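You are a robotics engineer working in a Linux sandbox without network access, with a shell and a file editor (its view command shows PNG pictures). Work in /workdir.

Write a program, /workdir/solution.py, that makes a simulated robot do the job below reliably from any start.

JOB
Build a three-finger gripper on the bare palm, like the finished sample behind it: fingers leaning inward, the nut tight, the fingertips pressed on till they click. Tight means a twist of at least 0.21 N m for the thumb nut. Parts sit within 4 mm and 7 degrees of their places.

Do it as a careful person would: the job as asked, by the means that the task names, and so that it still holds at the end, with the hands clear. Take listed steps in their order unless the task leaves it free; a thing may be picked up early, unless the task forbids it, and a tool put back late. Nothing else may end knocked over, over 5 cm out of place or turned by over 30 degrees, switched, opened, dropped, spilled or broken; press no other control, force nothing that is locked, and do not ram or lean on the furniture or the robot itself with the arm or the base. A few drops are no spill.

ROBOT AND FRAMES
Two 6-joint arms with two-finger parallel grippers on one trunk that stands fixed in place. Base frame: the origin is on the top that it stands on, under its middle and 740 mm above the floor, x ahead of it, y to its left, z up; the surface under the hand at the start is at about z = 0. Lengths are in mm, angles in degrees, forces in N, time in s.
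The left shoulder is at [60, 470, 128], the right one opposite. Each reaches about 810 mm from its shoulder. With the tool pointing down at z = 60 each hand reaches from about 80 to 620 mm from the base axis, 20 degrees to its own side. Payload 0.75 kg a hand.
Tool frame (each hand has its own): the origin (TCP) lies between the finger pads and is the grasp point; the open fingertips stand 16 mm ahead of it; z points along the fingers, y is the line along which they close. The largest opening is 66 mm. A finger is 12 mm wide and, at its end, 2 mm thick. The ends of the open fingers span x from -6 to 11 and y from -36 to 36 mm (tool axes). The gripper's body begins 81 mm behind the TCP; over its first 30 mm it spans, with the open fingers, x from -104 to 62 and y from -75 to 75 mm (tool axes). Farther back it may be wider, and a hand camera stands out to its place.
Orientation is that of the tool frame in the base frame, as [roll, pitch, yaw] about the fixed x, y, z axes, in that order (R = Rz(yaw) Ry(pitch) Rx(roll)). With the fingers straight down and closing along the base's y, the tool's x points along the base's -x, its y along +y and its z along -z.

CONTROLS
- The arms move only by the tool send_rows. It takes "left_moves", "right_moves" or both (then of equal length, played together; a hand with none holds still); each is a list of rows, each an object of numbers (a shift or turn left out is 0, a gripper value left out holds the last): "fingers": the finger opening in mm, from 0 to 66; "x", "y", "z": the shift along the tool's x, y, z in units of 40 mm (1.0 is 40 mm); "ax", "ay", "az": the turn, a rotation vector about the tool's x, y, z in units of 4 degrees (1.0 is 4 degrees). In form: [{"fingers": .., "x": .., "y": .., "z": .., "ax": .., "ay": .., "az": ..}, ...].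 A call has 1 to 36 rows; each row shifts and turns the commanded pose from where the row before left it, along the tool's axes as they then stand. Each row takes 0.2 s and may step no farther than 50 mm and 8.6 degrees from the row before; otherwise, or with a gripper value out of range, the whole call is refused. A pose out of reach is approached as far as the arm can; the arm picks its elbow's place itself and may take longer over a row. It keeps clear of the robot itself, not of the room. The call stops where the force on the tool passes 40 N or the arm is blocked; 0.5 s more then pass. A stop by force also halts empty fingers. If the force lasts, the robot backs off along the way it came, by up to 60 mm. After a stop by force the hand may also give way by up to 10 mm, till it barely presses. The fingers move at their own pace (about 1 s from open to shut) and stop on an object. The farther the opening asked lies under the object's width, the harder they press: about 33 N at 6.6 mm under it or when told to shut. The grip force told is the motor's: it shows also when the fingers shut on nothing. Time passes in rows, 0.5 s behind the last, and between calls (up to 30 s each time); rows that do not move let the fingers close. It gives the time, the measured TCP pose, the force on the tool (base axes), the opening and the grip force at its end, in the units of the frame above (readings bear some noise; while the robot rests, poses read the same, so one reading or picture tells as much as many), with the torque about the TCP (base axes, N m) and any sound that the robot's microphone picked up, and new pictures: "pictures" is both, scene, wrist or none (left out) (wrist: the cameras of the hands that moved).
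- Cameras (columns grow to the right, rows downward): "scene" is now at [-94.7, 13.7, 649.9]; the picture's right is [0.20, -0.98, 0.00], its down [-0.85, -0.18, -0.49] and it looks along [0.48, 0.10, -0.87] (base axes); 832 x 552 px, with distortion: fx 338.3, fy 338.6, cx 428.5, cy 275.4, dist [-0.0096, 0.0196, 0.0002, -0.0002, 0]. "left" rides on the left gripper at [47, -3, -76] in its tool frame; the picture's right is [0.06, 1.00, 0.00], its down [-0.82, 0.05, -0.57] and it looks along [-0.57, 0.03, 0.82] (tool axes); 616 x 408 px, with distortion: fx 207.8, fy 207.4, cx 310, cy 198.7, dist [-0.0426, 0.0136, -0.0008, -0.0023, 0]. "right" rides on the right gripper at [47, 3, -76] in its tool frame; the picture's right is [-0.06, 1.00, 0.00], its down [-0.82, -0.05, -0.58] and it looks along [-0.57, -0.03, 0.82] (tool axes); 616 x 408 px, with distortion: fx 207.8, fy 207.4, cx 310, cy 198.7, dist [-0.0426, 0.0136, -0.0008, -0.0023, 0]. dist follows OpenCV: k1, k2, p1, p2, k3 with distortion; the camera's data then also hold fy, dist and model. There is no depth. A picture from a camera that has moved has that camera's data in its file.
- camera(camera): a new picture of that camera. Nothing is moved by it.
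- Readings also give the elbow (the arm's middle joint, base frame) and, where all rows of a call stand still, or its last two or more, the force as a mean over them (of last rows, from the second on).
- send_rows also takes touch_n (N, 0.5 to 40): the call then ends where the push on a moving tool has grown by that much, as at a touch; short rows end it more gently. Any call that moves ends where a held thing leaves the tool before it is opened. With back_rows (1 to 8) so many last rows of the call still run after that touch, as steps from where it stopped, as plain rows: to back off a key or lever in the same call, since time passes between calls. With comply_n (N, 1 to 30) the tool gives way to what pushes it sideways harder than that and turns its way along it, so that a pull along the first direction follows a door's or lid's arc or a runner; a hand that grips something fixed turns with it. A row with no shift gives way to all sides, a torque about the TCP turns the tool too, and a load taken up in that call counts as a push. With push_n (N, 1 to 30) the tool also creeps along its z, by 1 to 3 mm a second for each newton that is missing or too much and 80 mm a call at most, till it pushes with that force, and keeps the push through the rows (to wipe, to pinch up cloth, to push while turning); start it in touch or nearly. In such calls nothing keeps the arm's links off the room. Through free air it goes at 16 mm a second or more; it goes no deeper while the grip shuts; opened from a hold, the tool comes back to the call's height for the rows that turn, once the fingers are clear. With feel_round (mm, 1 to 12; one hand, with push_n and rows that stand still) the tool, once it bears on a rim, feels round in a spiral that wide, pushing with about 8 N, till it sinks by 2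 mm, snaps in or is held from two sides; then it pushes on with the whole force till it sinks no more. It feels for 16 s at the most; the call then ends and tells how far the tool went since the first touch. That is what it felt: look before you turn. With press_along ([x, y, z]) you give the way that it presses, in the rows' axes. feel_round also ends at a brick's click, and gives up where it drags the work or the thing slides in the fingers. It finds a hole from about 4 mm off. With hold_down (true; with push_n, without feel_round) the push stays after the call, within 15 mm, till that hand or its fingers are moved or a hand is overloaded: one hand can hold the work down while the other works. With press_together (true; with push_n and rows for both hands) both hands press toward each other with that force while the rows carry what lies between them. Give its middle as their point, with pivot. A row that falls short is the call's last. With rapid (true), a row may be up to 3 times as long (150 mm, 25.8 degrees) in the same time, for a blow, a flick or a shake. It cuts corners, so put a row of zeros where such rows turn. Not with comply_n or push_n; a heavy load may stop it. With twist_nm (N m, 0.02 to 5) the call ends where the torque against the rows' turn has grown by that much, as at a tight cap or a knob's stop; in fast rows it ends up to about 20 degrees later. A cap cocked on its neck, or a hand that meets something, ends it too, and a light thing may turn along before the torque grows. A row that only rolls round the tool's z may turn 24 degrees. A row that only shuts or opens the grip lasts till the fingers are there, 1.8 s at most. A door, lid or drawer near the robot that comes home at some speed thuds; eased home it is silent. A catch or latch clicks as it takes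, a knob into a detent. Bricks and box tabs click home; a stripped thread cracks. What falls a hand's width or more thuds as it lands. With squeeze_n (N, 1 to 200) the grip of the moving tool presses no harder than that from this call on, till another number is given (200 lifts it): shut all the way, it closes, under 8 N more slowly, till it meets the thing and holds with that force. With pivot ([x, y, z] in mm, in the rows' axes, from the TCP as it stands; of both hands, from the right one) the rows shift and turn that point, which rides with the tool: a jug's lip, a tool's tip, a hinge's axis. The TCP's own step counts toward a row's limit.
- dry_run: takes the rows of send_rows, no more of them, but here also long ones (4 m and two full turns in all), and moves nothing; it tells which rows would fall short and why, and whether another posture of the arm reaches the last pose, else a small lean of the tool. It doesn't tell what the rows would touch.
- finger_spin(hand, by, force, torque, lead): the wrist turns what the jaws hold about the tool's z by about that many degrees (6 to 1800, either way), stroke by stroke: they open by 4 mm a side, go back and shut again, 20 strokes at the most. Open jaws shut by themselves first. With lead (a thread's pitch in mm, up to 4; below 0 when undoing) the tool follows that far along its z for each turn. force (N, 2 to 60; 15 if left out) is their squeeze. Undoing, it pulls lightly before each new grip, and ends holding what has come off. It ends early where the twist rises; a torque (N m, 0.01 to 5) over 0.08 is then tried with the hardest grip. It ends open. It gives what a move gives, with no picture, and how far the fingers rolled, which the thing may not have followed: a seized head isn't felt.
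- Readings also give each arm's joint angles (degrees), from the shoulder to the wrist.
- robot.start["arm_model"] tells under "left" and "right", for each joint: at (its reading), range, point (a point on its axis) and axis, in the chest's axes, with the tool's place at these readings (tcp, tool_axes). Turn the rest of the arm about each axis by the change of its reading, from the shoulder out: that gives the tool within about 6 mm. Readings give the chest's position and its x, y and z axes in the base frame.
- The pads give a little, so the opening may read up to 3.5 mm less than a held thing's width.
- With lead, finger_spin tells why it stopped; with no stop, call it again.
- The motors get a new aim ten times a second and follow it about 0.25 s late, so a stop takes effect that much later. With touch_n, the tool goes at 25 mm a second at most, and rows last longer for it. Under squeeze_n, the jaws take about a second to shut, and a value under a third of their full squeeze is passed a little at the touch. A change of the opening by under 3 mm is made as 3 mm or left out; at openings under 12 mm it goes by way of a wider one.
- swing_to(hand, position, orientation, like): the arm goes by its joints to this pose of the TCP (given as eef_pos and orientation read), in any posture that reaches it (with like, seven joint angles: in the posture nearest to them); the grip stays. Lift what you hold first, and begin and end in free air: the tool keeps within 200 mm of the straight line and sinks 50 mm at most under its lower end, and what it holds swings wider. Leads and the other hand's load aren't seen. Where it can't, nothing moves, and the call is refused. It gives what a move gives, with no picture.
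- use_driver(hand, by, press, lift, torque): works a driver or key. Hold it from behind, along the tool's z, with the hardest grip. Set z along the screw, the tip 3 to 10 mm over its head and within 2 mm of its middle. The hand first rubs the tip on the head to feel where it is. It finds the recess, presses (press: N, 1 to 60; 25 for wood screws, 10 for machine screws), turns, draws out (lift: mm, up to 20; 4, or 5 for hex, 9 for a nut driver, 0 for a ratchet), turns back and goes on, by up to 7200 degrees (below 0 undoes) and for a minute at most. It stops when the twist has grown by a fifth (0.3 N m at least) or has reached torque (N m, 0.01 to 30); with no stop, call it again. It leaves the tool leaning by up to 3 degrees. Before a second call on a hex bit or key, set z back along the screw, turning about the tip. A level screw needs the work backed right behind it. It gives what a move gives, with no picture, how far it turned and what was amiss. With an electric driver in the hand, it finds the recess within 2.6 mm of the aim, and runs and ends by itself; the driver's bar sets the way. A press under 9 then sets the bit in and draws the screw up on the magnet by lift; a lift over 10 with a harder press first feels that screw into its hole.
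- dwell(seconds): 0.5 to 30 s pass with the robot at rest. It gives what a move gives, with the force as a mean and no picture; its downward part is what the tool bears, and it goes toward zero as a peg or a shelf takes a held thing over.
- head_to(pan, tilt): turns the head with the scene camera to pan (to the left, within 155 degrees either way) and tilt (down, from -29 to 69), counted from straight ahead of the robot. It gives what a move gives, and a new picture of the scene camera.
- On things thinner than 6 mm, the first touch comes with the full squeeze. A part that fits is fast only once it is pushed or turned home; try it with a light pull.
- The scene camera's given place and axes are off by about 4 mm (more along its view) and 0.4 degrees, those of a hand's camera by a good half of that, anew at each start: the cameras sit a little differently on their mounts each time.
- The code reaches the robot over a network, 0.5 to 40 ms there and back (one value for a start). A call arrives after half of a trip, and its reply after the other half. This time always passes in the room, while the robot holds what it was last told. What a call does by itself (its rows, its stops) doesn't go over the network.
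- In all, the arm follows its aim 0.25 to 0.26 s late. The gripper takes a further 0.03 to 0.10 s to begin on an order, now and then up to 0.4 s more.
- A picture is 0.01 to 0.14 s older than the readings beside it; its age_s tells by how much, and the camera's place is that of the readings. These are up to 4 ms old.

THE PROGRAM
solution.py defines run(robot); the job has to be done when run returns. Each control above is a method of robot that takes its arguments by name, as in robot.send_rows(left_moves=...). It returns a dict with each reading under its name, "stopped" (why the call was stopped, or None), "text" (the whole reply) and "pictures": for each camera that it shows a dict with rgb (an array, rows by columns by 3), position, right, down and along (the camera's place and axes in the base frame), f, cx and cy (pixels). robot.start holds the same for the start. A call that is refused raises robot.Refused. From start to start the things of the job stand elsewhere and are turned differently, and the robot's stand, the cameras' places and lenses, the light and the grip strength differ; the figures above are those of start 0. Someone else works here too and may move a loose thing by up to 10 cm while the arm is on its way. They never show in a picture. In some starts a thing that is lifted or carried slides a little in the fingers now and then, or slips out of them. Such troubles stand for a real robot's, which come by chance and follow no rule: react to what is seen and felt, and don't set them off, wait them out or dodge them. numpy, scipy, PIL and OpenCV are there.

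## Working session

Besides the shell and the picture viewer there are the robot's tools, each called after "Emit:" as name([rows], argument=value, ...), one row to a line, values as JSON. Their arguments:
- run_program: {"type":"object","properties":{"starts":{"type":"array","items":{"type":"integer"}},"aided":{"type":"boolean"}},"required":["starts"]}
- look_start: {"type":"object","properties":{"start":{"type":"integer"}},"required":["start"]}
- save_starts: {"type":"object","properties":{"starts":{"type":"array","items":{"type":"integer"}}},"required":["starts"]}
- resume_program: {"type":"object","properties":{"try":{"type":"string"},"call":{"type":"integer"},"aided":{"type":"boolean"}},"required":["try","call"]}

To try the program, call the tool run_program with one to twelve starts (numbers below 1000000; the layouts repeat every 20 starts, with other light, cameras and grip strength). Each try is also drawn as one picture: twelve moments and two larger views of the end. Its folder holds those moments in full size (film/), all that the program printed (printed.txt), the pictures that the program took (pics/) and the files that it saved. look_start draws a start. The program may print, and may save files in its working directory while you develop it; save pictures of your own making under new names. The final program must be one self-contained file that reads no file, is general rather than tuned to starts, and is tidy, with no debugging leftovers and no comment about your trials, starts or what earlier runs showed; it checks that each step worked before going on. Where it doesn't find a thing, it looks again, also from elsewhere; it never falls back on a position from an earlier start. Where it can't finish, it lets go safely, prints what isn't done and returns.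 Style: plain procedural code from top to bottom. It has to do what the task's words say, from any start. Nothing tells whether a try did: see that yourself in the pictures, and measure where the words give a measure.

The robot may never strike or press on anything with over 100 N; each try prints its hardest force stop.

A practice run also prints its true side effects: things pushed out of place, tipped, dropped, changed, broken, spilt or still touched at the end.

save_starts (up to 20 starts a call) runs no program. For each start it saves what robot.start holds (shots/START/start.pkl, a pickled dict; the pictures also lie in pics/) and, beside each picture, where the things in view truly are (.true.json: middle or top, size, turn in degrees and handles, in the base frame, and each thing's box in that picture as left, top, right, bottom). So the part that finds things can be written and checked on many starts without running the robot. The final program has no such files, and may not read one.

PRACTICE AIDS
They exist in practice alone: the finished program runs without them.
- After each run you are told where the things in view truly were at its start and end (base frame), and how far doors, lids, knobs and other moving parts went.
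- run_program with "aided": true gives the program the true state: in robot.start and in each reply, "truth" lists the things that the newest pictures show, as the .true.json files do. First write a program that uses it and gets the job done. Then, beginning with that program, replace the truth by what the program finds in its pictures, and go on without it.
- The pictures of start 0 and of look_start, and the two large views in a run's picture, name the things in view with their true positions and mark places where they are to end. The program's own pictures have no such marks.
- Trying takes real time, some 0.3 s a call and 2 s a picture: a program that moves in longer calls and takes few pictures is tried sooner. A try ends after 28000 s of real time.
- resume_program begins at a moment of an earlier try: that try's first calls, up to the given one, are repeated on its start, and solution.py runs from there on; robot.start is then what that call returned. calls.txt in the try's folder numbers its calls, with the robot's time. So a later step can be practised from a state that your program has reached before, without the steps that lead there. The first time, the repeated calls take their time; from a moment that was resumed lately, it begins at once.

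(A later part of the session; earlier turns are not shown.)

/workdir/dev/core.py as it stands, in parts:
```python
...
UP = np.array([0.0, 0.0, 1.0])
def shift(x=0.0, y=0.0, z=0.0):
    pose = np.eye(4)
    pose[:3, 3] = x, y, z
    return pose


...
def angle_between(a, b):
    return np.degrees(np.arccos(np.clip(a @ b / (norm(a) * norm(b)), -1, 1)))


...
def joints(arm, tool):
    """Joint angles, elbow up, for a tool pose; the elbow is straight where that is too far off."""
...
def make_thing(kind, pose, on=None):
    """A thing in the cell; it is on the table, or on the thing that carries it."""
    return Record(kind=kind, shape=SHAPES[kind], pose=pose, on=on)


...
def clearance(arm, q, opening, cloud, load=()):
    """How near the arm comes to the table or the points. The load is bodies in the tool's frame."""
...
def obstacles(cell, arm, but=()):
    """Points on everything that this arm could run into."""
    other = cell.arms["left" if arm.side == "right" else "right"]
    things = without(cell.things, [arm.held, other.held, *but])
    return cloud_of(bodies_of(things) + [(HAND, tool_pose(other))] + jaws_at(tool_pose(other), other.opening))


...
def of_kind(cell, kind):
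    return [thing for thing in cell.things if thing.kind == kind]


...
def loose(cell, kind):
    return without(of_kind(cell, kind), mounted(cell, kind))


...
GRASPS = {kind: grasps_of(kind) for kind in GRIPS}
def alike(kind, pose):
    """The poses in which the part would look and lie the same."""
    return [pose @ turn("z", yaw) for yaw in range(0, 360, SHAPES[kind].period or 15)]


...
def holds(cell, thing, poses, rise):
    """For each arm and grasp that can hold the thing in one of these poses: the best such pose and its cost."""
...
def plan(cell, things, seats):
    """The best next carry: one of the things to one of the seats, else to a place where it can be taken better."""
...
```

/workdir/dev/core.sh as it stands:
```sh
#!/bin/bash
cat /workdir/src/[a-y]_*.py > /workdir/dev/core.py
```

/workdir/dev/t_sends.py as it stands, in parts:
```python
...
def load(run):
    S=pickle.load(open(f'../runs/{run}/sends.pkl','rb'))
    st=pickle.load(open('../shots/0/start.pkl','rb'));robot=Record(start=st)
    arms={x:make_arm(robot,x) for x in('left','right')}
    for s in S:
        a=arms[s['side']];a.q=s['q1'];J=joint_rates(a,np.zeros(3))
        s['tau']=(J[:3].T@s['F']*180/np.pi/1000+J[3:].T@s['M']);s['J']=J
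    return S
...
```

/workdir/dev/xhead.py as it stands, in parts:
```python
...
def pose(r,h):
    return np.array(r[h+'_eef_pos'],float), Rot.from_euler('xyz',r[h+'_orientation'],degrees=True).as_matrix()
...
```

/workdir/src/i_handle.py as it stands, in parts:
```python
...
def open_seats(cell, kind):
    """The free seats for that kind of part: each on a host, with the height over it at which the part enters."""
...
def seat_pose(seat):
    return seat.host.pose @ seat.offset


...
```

View /tmp/a.png

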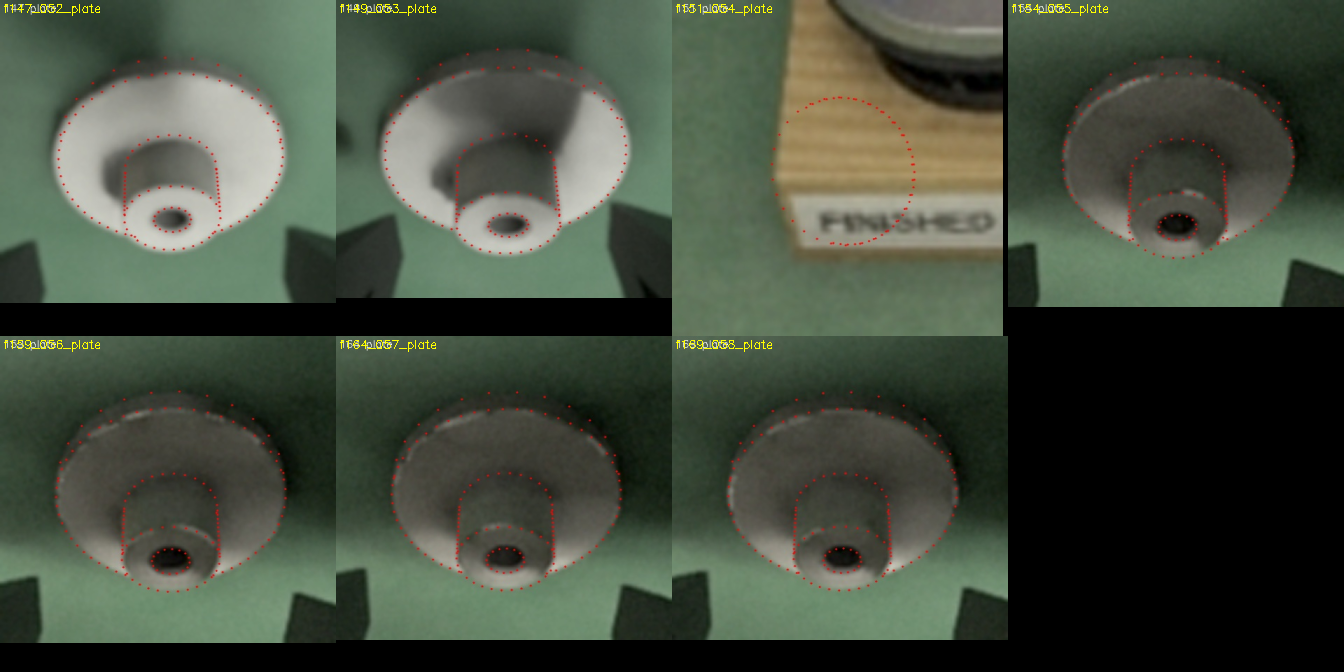

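```bash
cd /workdir; dev/core.sh; cat >> dev/lib.py <<'E'
def load_state(f):
    st=pickle.load(open(f,'rb'))
    cell = Record(robot=None, scene_error=st["scene_error"], **st["extra"])
    cell.things = [make_thing(k, p) for k, p, _ in st["things"]]
    for t, (_, _, on) in zip(cell.things, st["things"]): t.on = None if on is None else cell.things[on]
    cell.arms = {s: Record(robot=None, **a) for s, a in st["arms"].items()}
    for a in cell.arms.values(): a.held = None if a.held is None else cell.things[a.held]
    cell.palm = of_kind(cell, "palm")[0]
    return cell
E
cd dev; export OMP_NUM_THREADS=1 OPENBLAS_NUM_THREADS=1; cat > /tmp/t.py <<'E'
import sys; sys.path.insert(0,'/workdir/dev')
from lib import *
for f in ('../runs/015_start2/state194.pkl','keep/s1_182.pkl'):
    cell=load_state(f); nut=loose(cell,'nut')[0]; seat=open_seats(cell,'nut')[0]
    print(f, nut.pose[:3,3], angle_between(nut.pose[:3,2],UP), seat_pose(seat)[:3,3])
    print({s:(a.low,a.high) for s,a in cell.arms.items()})
    s=holds(cell,nut,alike('nut',nut.pose),35); e=holds(cell,nut,alike('nut',seat_pose(seat)),41)
    print([(k[0],GRASPS['nut'][k[1]].pitch,round(h.cost,1)) for k,h in s.items()]); print([(k[0],GRASPS['nut'][k[1]].pitch,round(h.cost,1)) for k,h in e.items()])
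E
python3 /tmp/t.py; cd ..; ls runs/015_start14 | grep -v jpg | head -30; sed -n '/^161 *plan/,/^274 *plan/p' runs/015_start14/out.txt | grep -E "nut height|>>|turn|free" | cut -c1-330
```

```text
../runs/015_start2/state194.pkl [332.23 126.63  -0.  ] 0.001602789200216106 [273.06 -64.58  81.18]
{'left': (array([-175.  ,  -92.79,   12.  , -175.  ,   12.  , -175.  ]), array([175.  ,  81.21, 166.81, 175.  , 125.99, 175.  ])), 'right': (array([-175.  ,  -92.81,   12.  , -175.  ,   12.  , -175.  ]), array([175.  ,  81.19, 166.84, 175.  , 125.92, 175.  ]))}
[('left', 0, np.float64(1.2)), ('left', 0, np.float64(1.2)), ('left', 15, np.float64(1.7)), ('left', 15, np.float64(2.0)), ('left', 30, np.float64(3.2)), ('left', 30, np.float64(3.7)), ('left', 45, np.float64(5.4))]
[('left', 15, np.float64(1.4)), ('left', 15, np.float64(0.4)), ('left', 30, np.float64(2.2)), ('left', 30, np.float64(1.2)), ('left', 45, np.float64(3.9)), ('left', 45, np.float64(3.8)), ('left', 60, np.float64(7.1)), ('left', 60, np.float64(7.0))]
keep/s1_182.pkl [139.63  21.97   0.  ] 0.0 [233.46 -90.71  79.98]
{'left': (array([-175.  ,  -92.77,   12.  , -175.  ,   12.  , -175.  ]), array([175.  ,  81.23, 166.79, 175.  , 125.96, 175.  ])), 'right': (array([-175.  ,  -92.84,   12.  , -175.  ,   12.  , -175.  ]), array([175.  ,  81.16, 166.82, 175.  , 125.93, 175.  ]))}
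[('left', 0, np.float64(1.2)), ('left', 0, np.float64(1.2)), ('left', 15, np.float64(1.8)), ('left', 15, np.float64(1.8)), ('left', 30, np.float64(3.6)), ('left', 30, np.float64(3.7)), ('left', 45, np.float64(5.5))]
[('left', 15, np.float64(1.6)), ('left', 15, np.float64(0.6)), ('left', 30, np.float64(2.2)), ('left', 30, np.float64(1.2)), ('left', 45, np.float64(3.7)), ('left', 45, np.float64(3.6)), ('left', 60, np.float64(6.8)), ('left', 60, np.float64(6.7)), ('right', 0, np.float64(0.1)), ('right', 0, np.float64(0.1)), ('right', 15, np.float64(0.7)), ('right', 15, np.float64(0.4)), ('right', 30, np.float64(1.9)), ('right', 30, np.float64(2.1)), ('right', 45, np.float64(3.5)), ('right', 45, np.float64(3.9)), ('right', 60, np.float64(5.6)), ('right', 60, np.float64(6.1))]
calls.txt
film
film.png
out.txt
pics
printed.txt
sends.pkl
solution.py
state027.pkl
state054.pkl
state088.pkl
state131.pkl
state161.pkl
state274.pkl
state304.pkl
state330.pkl
192  nut height 7.39 tool [-1.    1.64 23.79] palm [285.29  17.62] 24.11 {'name': 'thumb nut', 'centre': [293.0, 17.0, 95.0], 'size': [30.0, 30.0, 15.0], 'yaw': -109.0, 'tilt': 0, 'foot_top_z': [87.0, 102.0]}
193     >> finger_spin {'hand': 'left', 'by': 900, 'force': 15, 'torque': 0.3, 'lead': 1.5} fingers rolled: 152.0
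200  nut height 6.93 tool [-0.6   0.27 23.52] palm [282.49  16.33] 22.03 {'name': 'thumb nut', 'centre': [290.0, 16.0, 95.0], 'size': [30.0, 30.0, 15.0], 'yaw': 99.0, 'tilt': 0, 'foot_top_z': [87.0, 102.0]}
201     >> finger_spin {'hand': 'left', 'by': 900, 'force': 15, 'torque': 0.3, 'lead': 1.5} fingers rolled: 330.0 | stopped: the grip shut on nothing
208  nut height 5.86 tool [-0.27 -0.65 22.09] palm [281.94  17.33] 21.04 {'name': 'thumb nut', 'centre': [289.0, 16.0, 94.0], 'size': [30.0, 30.0, 15.0], 'yaw': 133.0, 'tilt': 0, 'foot_top_z': [86.0, 101.0]}
209     >> finger_spin {'hand': 'left', 'by': 900, 'force': 15, 'torque': 0.3, 'lead': 1.5} fingers rolled: 382.0
216  nut height 5.39 tool [ 0.04  0.19 21.3 ] palm [278.14  17.8 ] 17.01 {'name': 'thumb nut', 'centre': [286.0, 17.0, 92.0], 'size': [30.0, 30.0, 15.0], 'yaw': 111.0, 'tilt': 0, 'foot_top_z': [85.0, 100.0]}
217     >> finger_spin {'hand': 'left', 'by': 900, 'force': 15, 'torque': 0.3, 'lead': 1.5} fingers rolled: 510.0
224  nut height 3.6 tool [ 0.05 -0.31 19.84] palm [275.66  18.31] 14.68 {'name': 'thumb nut', 'centre': [284.0, 18.0, 90.0], 'size': [30.0, 30.0, 15.0], 'yaw': -38.0, 'tilt': 0, 'foot_top_z': [83.0, 98.0]}
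225     >> finger_spin {'hand': 'left', 'by': 900, 'force': 15, 'torque': 0.3, 'lead': 1.5} fingers rolled: 433.0
232  nut height 1.81 tool [ 0.05  0.27 19.74] palm [276.12  18.16] 14.46 {'name': 'thumb nut', 'centre': [284.0, 18.0, 89.0], 'size': [30.0, 30.0, 15.0], 'yaw': -107.0, 'tilt': 0, 'foot_top_z': [81.0, 96.0]}
233     >> finger_spin {'hand': 'left', 'by': 900, 'force': 15, 'torque': 0.3, 'lead': 1.5} fingers rolled: 406.0
240  nut height 0.64 tool [ 0.1  -0.25 17.5 ] palm [274.54  18.28] 12.95 {'name': 'thumb nut', 'centre': [283.0, 18.0, 88.0], 'size': [30.0, 30.0, 15.0], 'yaw': -152.0, 'tilt': 0, 'foot_top_z': [80.0, 95.0]}
241     >> finger_spin {'hand': 'left', 'by': 900, 'force': 15, 'torque': 0.3, 'lead': 1.5} stopped: the force on the tool changed by as much as was asked; the commanded pose is now the measured one | fingers rolled: 150.0
248   nut height 1.17 tool [ 0.47  0.49 19.58] palm [263.21  26.25] 6.36 {'name': 'thumb nut', 'centre': [270.0, 25.0, 87.0], 'size': [30.0, 30.0, 15.0], 'yaw': 164.0, 'tilt': 0, 'foot_top_z': [80.0, 95.0]}
250   free 0.02
253   turn 0.26 q 6.36 nut 163.0 palm -83.0
255   turn 0.27 q 8.49 nut 161.0 palm -83.0
257   turn 0.32 q 10.16 nut 159.0 palm -83.0
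259   turn 0.36 q 12.3 nut 157.0 palm -83.0
261   turn 0.35 q 14.19 nut 156.0 palm -84.0
263   turn 0.39 q 16.3 nut 156.0 palm -84.0
265   turn 0.36 q 18.28 nut 155.0 palm -84.0
267   turn 0.31 q 20.36 nut 154.0 palm -84.0
269   turn 0.33 q 22.41 nut 154.0 palm -84.0
271   turn 0.34 q 24.17 nut 153.0 palm -84.0
```

```bash
cd /workdir; sed -n '/^274 *plan/,$p' runs/015_start14/out.txt | cut -c1-200 | grep -v nudge | head -90; grep relerr runs/015_start{2,14,17}/out.txt | cut -c1-120 | sed 's/runs.015_start//; s/out.txt//' | awk '{$1=$1};1' | head -70
```

```text
274 plan finger left pitch -30 w 18.0 cost 6.51 from [ 311.56 -155.31    5.74] to [243.79 -18.02  66.34] seat 2.4s real 654s
274 pick
277  track holder share 0.67 amt 177 cover 0.83 [-1.27 -3.95  0.13 -0.62  0.22 -1.46]
278  track finger share 0.82 amt 71 cover 0.71 [ 0.59 -0.63  0.25 -0.28 -0.59 -0.62]
280  track finger share 0.74 amt 65 cover 0.65 [-0.22 -0.09  0.28  0.27  0.14  0.58]
286  grip share 0.65 amt 63 change [ 0.66 -1.44 -0.45] vs plan [ 0.96 -0.25 -1.72 -0.85 -0.6   0.42] open 16.8
286 mount
287  line_up
288   grip share 0.70 amt 66 change [ 0.37 -0.63 -0.66] vs plan [ 1.35 -0.4  -2.34 -1.02 -1.26  0.49] open 16.8
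288   track palm share 0.76 amt 111 cover 0.72 [-1.06  0.34 -0.78  0.31 -0.04  0.19]
288   relerr finger [-0.15 -0.03  0.06] host [-2.31 -8.42  1.95]
291   lower 30.3 at [-0.58  0.35 29.46] rot [0.03 0.06 0.07] F [-0.5 -1.   2.3]
292   lower 25 at [ 0.38  0.07 24.18] rot [0.03 0.05 0.11] F [-0.3 -0.3  1.7]
293   grip share 0.64 amt 60 change [ 0.06 -0.13 -0.27] vs plan [ 1.42 -0.31 -2.47 -1.21 -1.53  0.33] open 16.8
293   track palm share 0.79 amt 119 cover 0.70 [-0.19 -0.8  -0.18 -0.55 -0.01  0.15]
293   relerr finger [0.46 0.77 0.32] host [-2.76 -8.53  1.86]
294   lower 21 at [ 1.16 -0.08 20.58] rot [-0.2   0.04 -0.07] F [ 0.5 -1.2  1.9]
295   lower 19.6 at [ 0.7   0.83 17.7 ] rot [-0.37 -0.07 -0.05] F [ 0.8 -0.1  2.4]
296  lower 13.2 at [-0.9   0.03 13.41] rot [ 0.04 -0.19  0.05] F [ 0.3 -1.3  0.8]
297  lower 8.9 at [-0.57 -0.63  7.15] rot [ 0.21 -0.1   0.21] F [ 0.4 -0.5  2.6]
298  lower 1.2 at [-0.71 -0.34  0.3 ] rot [ 0.06 -0.22  0.05] F [ 0.1 -1.4  2.9]
299  lower -5.7 at [-0.74 -2.19  0.  ] rot [ 0.69 -0.33 -0.42] F [-0.2  2.2 15.6]
299  let_go
302   track palm share 0.72 amt 171 cover 0.67 [0.06 0.34 0.72 0.15 0.13 0.27]
302   track finger share 0.74 amt 62 cover 0.74 [-0.26 -0.94 -0.25 -1.55  0.43 -0.31]
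302   TROUBLE in check_seated : the finger is 3.4 mm and 2 degrees off its seat
304 survey stand 563 225 -0/0; sample* 563 225 -0/0; palm 263 26 6/0; plate* 263 26 6/0; knuckle* 242 -19 -114/0; knuckle* 311 31 6/0; knuckle* 234 65 126/0; nut* 263 26 6/0; holder 314 -215 91/1; fin
304 plan finger right pitch 0 w 18.0 cost 0.69 from [241.55 -21.86  65.61] to [242.45 -18.78  66.56] seat 2.6s real 686s
304 pick
307  track finger share 0.87 amt 119 cover 0.85 [ 0.55 -0.8  -0.05  0.52  0.18  1.62]
309  track finger share 0.74 amt 69 cover 0.88 [ 1.05  2.98 -0.13  1.08 -0.54 -0.5 ]
315  grip share 0.75 amt 59 change [-0.53 -1.43 -0.87] vs plan [-1.   -0.01 -0.24 -0.09 -0.52  0.22] open 16.8
315 mount
316  line_up
317   grip share 0.71 amt 56 change [ 0.14 -0.24 -0.11] vs plan [-0.87 -0.05 -0.48 -0.08 -0.62  0.39] open 16.8
317   track palm share 0.91 amt 107 cover 0.75 [ 0.29 -1.29 -0.16 -0.54  0.29 -0.49]
317   relerr finger [-0.24  0.38  2.16] host [ 3.16  7.25 -0.82]
320   lower 31.4 at [ 0.23 -1.13 29.8 ] rot [ 0.37 -0.07  0.13] F [0.2 2.2 1.1]
321   lower 25 at [ 0.44  0.03 24.57] rot [ 0.52 -0.24  0.13] F [-0.3 -0.5  0.7]
322   grip share 0.75 amt 60 change [-0.16  0.17 -0.01] vs plan [-1.02 -0.01 -0.32 -0.06 -0.64  0.45] open 16.8
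322   track palm share 0.89 amt 83 cover 0.74 [ 0.47  0.13 -0.14 -0.06 -0.29 -0.04]
322   relerr finger [ 0.2  -0.09  1.7 ] host [ 3.02  7.16 -0.52]
323   lower 21 at [-0.39  0.07 20.45] rot [ 0.63 -1.12 -0.22] F [-0.7 -2.2  1.2]
324  lower 15.9 at [ 1.44  2.04 17.3 ] rot [ 0.67 -0.48 -0.23] F [0.9 1.1 2. ]
325  lower 13.4 at [-0.08  0.46 11.77] rot [ 1.68 -0.66  0.17] F [-0.3 -2.9 -0.2]
326  lower 5.8 at [-0.27  0.09  5.96] rot [ 2.2  -0.97 -0.13] F [-0.5  0.2  0.9]
327  lower -0.0 at [ 0.48 -0.06 -1.42] rot [0.21 0.25 0.2 ] F [2.8 6.9 2.2]
327  let_go
330   track palm share 0.87 amt 172 cover 0.77 [ 0.22  0.18  0.34  0.44 -0.09  0.05]
330   track finger share 0.85 amt 71 cover 0.89 [-0.04  0.3  -0.96  0.85  0.23  0.95]
330  SEATED finger ([252.0, -16.0, 115.0], 0)
330 plan finger right pitch -15 w 18.0 cost 3.24 from [ 313.54 -214.08    5.8 ] to [235.47  64.64  65.96] seat 2.0s real 711s
330 pick
333  track holder share 0.78 amt 152 cover 0.90 [ 1.3   2.06 -1.43  0.39 -0.44  0.48]
334  track finger share 0.91 amt 51 cover 0.87 [ 0.8   1.59 -0.04  0.93 -0.52 -0.32]
336  track finger share 0.89 amt 59 cover 0.89 [-0.03  0.06 -0.05  0.    0.11 -0.07]
342  grip share 0.77 amt 56 change [-0.38 -0.6   0.6 ] vs plan [-1.12 -0.26 -1.17 -0.62  0.72 -0.03] open 16.8
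342 mount
342  TROUBLE in travel : the right arm has no clear way
342 END real 725s clock 891.4
2/: 40 relerr knuckle [ 0.04 -0.55 1.26] host [-2.17 3.92 -1.01]
2/: 45 relerr knuckle [-0.67 0.21 1.86] host [-1.79 3.83 -1.8 ]
2/: 74 relerr knuckle [-0.92 0.26 0.76] host [-1.33 -3.43 1.06]
2/: 79 relerr knuckle [-1.13 0.77 2.58] host [-1.82 -3.6 -0.19]
2/:102 relerr knuckle [-1.07 0.65 1.49] host [-3.13 -1.8 -0.73]
2/:107 relerr knuckle [-0.26 0.34 1.33] host [-3.16 -2.07 -0.85]
2/:151 relerr knuckle [-1.11 0.08 0.14] host [-1.86 3.07 -0.38]
2/:155 relerr knuckle [-0.24 0.67 0.38] host [-1.62 3.19 -0.88]
2/:176 relerr plate [ 0.23 -0.22 -0.43] host [-2.17 3.57 -0.41]
2/:181 relerr plate [ 0.51 -0.44 -0.44] host [-2.24 3.72 -0.68]
2/:231 relerr nut [-0.34 0.55 0.45] host [-2.21 -2.51 -0.15]
2/:236 relerr nut [-0.68 0.62 0.19] host [-1.97 -2.69 -0.03]
14/: 42 relerr knuckle [-0.2 -0.14 1.23] host [ 0.36 7.48 -0.46]
14/: 47 relerr knuckle [-0.52 0.25 2.24] host [ 0.37 7.61 -1.29]
14/: 72 relerr knuckle [-0.93 -0.37 0.01] host [6.58 4.31 4.82]
14/: 76 relerr knuckle [-1.29 -0.65 -0.19] host [6.58 4.34 4.71]
14/:103 relerr knuckle [-0.58 -0.69 2.24] host [-4.28 -6.6 0.15]
14/:108 relerr knuckle [-0.34 -0.14 1.91] host [-4.26 -6.47 -0.33]
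14/:118 relerr knuckle [-0.48 -0.69 1.66] host [-4.14 -6.65 -0.13]
14/:123 relerr knuckle [-0.82 -0.16 2.02] host [-4.56 -6.68 -0.12]
14/:145 relerr plate [ 0.04 0.55 -1.38] host [ 3.55 -6.65 0.36]
14/:150 relerr plate [ 0.27 0.65 -1.07] host [ 3.7 -6.59 -0.09]
14/:176 relerr nut [-0.83 0.62 0.49] host [ 3.5 -6.32 0. ]
14/:180 relerr nut [-0.52 0.47 1.09] host [ 3.39 -6.47 0.03]
14/:288 relerr finger [-0.15 -0.03 0.06] host [-2.31 -8.42 1.95]
14/:293 relerr finger [0.46 0.77 0.32] host [-2.76 -8.53 1.86]
14/:317 relerr finger [-0.24 0.38 2.16] host [ 3.16 7.25 -0.82]
14/:322 relerr finger [ 0.2 -0.09 1.7 ] host [ 3.02 7.16 -0.52]
17/: 42 relerr knuckle [-1.36 0.44 2.83] host [-3.62 5.39 -0.34]
17/: 47 relerr knuckle [-1.58 -0.08 3.09] host [-2.87 5.41 -1.26]
17/: 53 relerr knuckle [-0.66 0.6 2.82] host [-3.11 5.5 -0.47]
17/: 58 relerr knuckle [-1.53 0.06 2.58] host [-3.09 5.6 -1.34]
17/: 66 relerr knuckle [-0.85 0.6 2.94] host [-3.02 5.56 -0.91]
17/: 71 relerr knuckle [-1.19 0.1 3.68] host [-2.75 5.41 -1.19]
17/: 79 relerr knuckle [-1.44 0.77 2.63] host [-3.04 5.31 -0.87]
17/: 84 relerr knuckle [-1.25 0.36 3.24] host [-3.15 5.4 -0.88]
17/:106 relerr knuckle [-0.97 0.67 1.35] host [1.05 6.25 0.27]
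17/:110 relerr knuckle [-0.89 0.56 1.66] host [0.56 6.37 0.36]
17/:133 relerr knuckle [-0.79 0.43 1.26] host [-6.49 3.91 -1.24]
17/:138 relerr knuckle [-0.76 -0.54 1.03] host [-6.44 4.36 -1.68]
```

View /workdir/runs/015_start14/film.png

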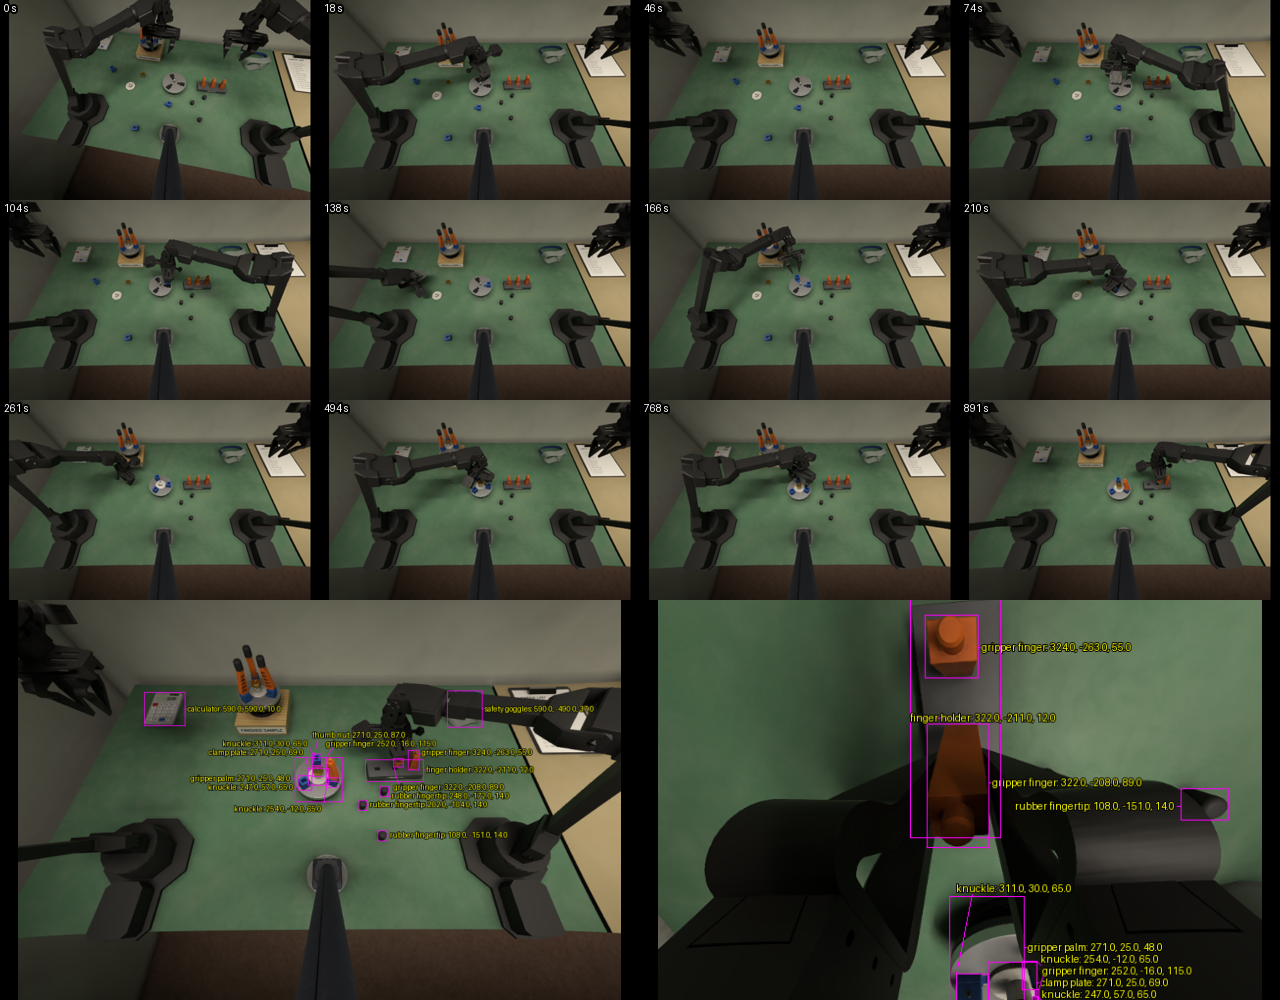

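```bash
cd /workdir/dev; export OMP_NUM_THREADS=1 OPENBLAS_NUM_THREADS=1; cat > /tmp/t.py <<'E'
import sys; sys.path.insert(0,'/workdir/dev')
from lib import *
import core
cell=load_state('../runs/015_start14/state330.pkl')
c=plan(cell,loose(cell,'finger'),open_seats(cell,'finger'))
arm=c.arm; arm.held=c.thing; arm.grip=inv(c.grasp.pose); arm.opening=17; c.thing.on=None
arm.q=joints(arm,shift(z=35)@c.start@c.grasp.pose)-arm.bias
goal=shift(z=44)@c.end@c.grasp.pose
print(arm.q+arm.bias, joints(arm,goal))
cloud=obstacles(cell,arm); load=[(arm.held.shape,arm.grip)]
s,e=arm.q+arm.bias, joints(arm,goal)
def raised(q, degrees): return q + [0, -degrees, 0, 0, np.clip(degrees, 0, max(0, arm.high[4] - 6 - q[4])) * (abs(q[3]) < 30), 0]
for up in (0,8,13,19,26):
    way=[s,raised(s,up),raised(e,up),e]
    print(up,[[round(clearance(arm,a+t*(b-a),17,cloud,load)) for t in np.linspace(0,1,10)] for a,b in zip(way,way[1:])])
E
python3 /tmp/t.py; cat ../shots/0/pics/000_scene.true.json | python3 -c "
import json,sys
for t in json.load(sys.stdin)['things']: print({k:v for k,v in t.items() if k!='box'})" | awk '!s[$2 $3]++' | cut -c1-200; ls ../runs/015_start17/pics | head -8
```

```text
[ 51.82  24.96  86.36  -9.84  80.99 -37.51] [ 66.4   48.99  33.84  12.68  89.52 121.89]
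0 [[17, 17, 17, 17, 17, 17, 17, 17, 17, 17], [17, 21, 25, 32, 32, 15, 11, -3, 5, 26], [26, 26, 26, 26, 26, 26, 26, 26, 26, 26]]
8 [[17, 20, 19, 16, 14, 11, 7, 7, 7, 7], [7, 25, 40, 40, 40, 40, 17, 1, 7, 28], [28, 30, 27, 30, 32, 35, 37, 31, 25, 26]]
13 [[17, 19, 16, 12, 8, 7, 6, 14, 19, 25], [25, 40, 40, 40, 40, 40, 40, 40, 40, 40], [40, 40, 34, 30, 30, 29, 33, 36, 28, 26]]
19 [[17, 17, 12, 7, 6, 16, 22, 40, 40, 40], [40, 40, 40, 40, 40, 40, 40, 40, 40, 40], [40, 40, 40, 40, 40, 28, 28, 33, 33, 26]]
26 [[17, 16, 8, 6, 19, 34, 40, 40, 40, 40], [40, 40, 40, 40, 40, 40, 40, 40, 40, 40], [40, 40, 40, 40, 40, 40, 30, 29, 36, 26]]
{'name': 'gripper palm', 'centre': [280.0, -63.0, 48.0], 'size': [138.0, 138.0, 96.0], 'yaw': -68.0, 'tilt': 0, 'foot_top_z': [0.0, 96.0]}
{'name': 'clamp plate', 'centre': [207.0, 264.0, 11.0], 'size': [58.0, 58.0, 22.0], 'yaw': 74.0, 'tilt': 0, 'foot_top_z': [0.0, 22.0]}
{'name': 'knuckle', 'centre': [124.0, 85.0, 19.0], 'size': [40.0, 24.0, 38.0], 'yaw': -113.0, 'tilt': 0, 'foot_top_z': [0.0, 38.0]}
{'name': 'gripper finger', 'centre': [452.0, -229.0, 55.0], 'size': [31.0, 18.0, 98.0], 'yaw': -67.0, 'tilt': 0, 'foot_top_z': [6.0, 104.0]}
{'name': 'thumb nut', 'centre': [348.0, 185.0, 8.0], 'size': [30.0, 30.0, 15.0], 'yaw': -125.0, 'tilt': 0, 'foot_top_z': [0.0, 15.0]}
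{'name': 'rubber fingertip', 'centre': [330.0, -201.0, 14.0], 'size': [22.0, 22.0, 27.0], 'yaw': -76.0, 'tilt': 0, 'foot_top_z': [0.0, 27.0]}
{'name': 'finger holder', 'centre': [475.0, -283.0, 12.0], 'size': [170.0, 56.0, 24.0], 'yaw': -67.0, 'tilt': 0, 'foot_top_z': [0.0, 24.0]}
000_left.json
000_left.png
000_right.json
000_right.png
000_scene.json
000_scene.png
003_scene.json
003_scene.png
```

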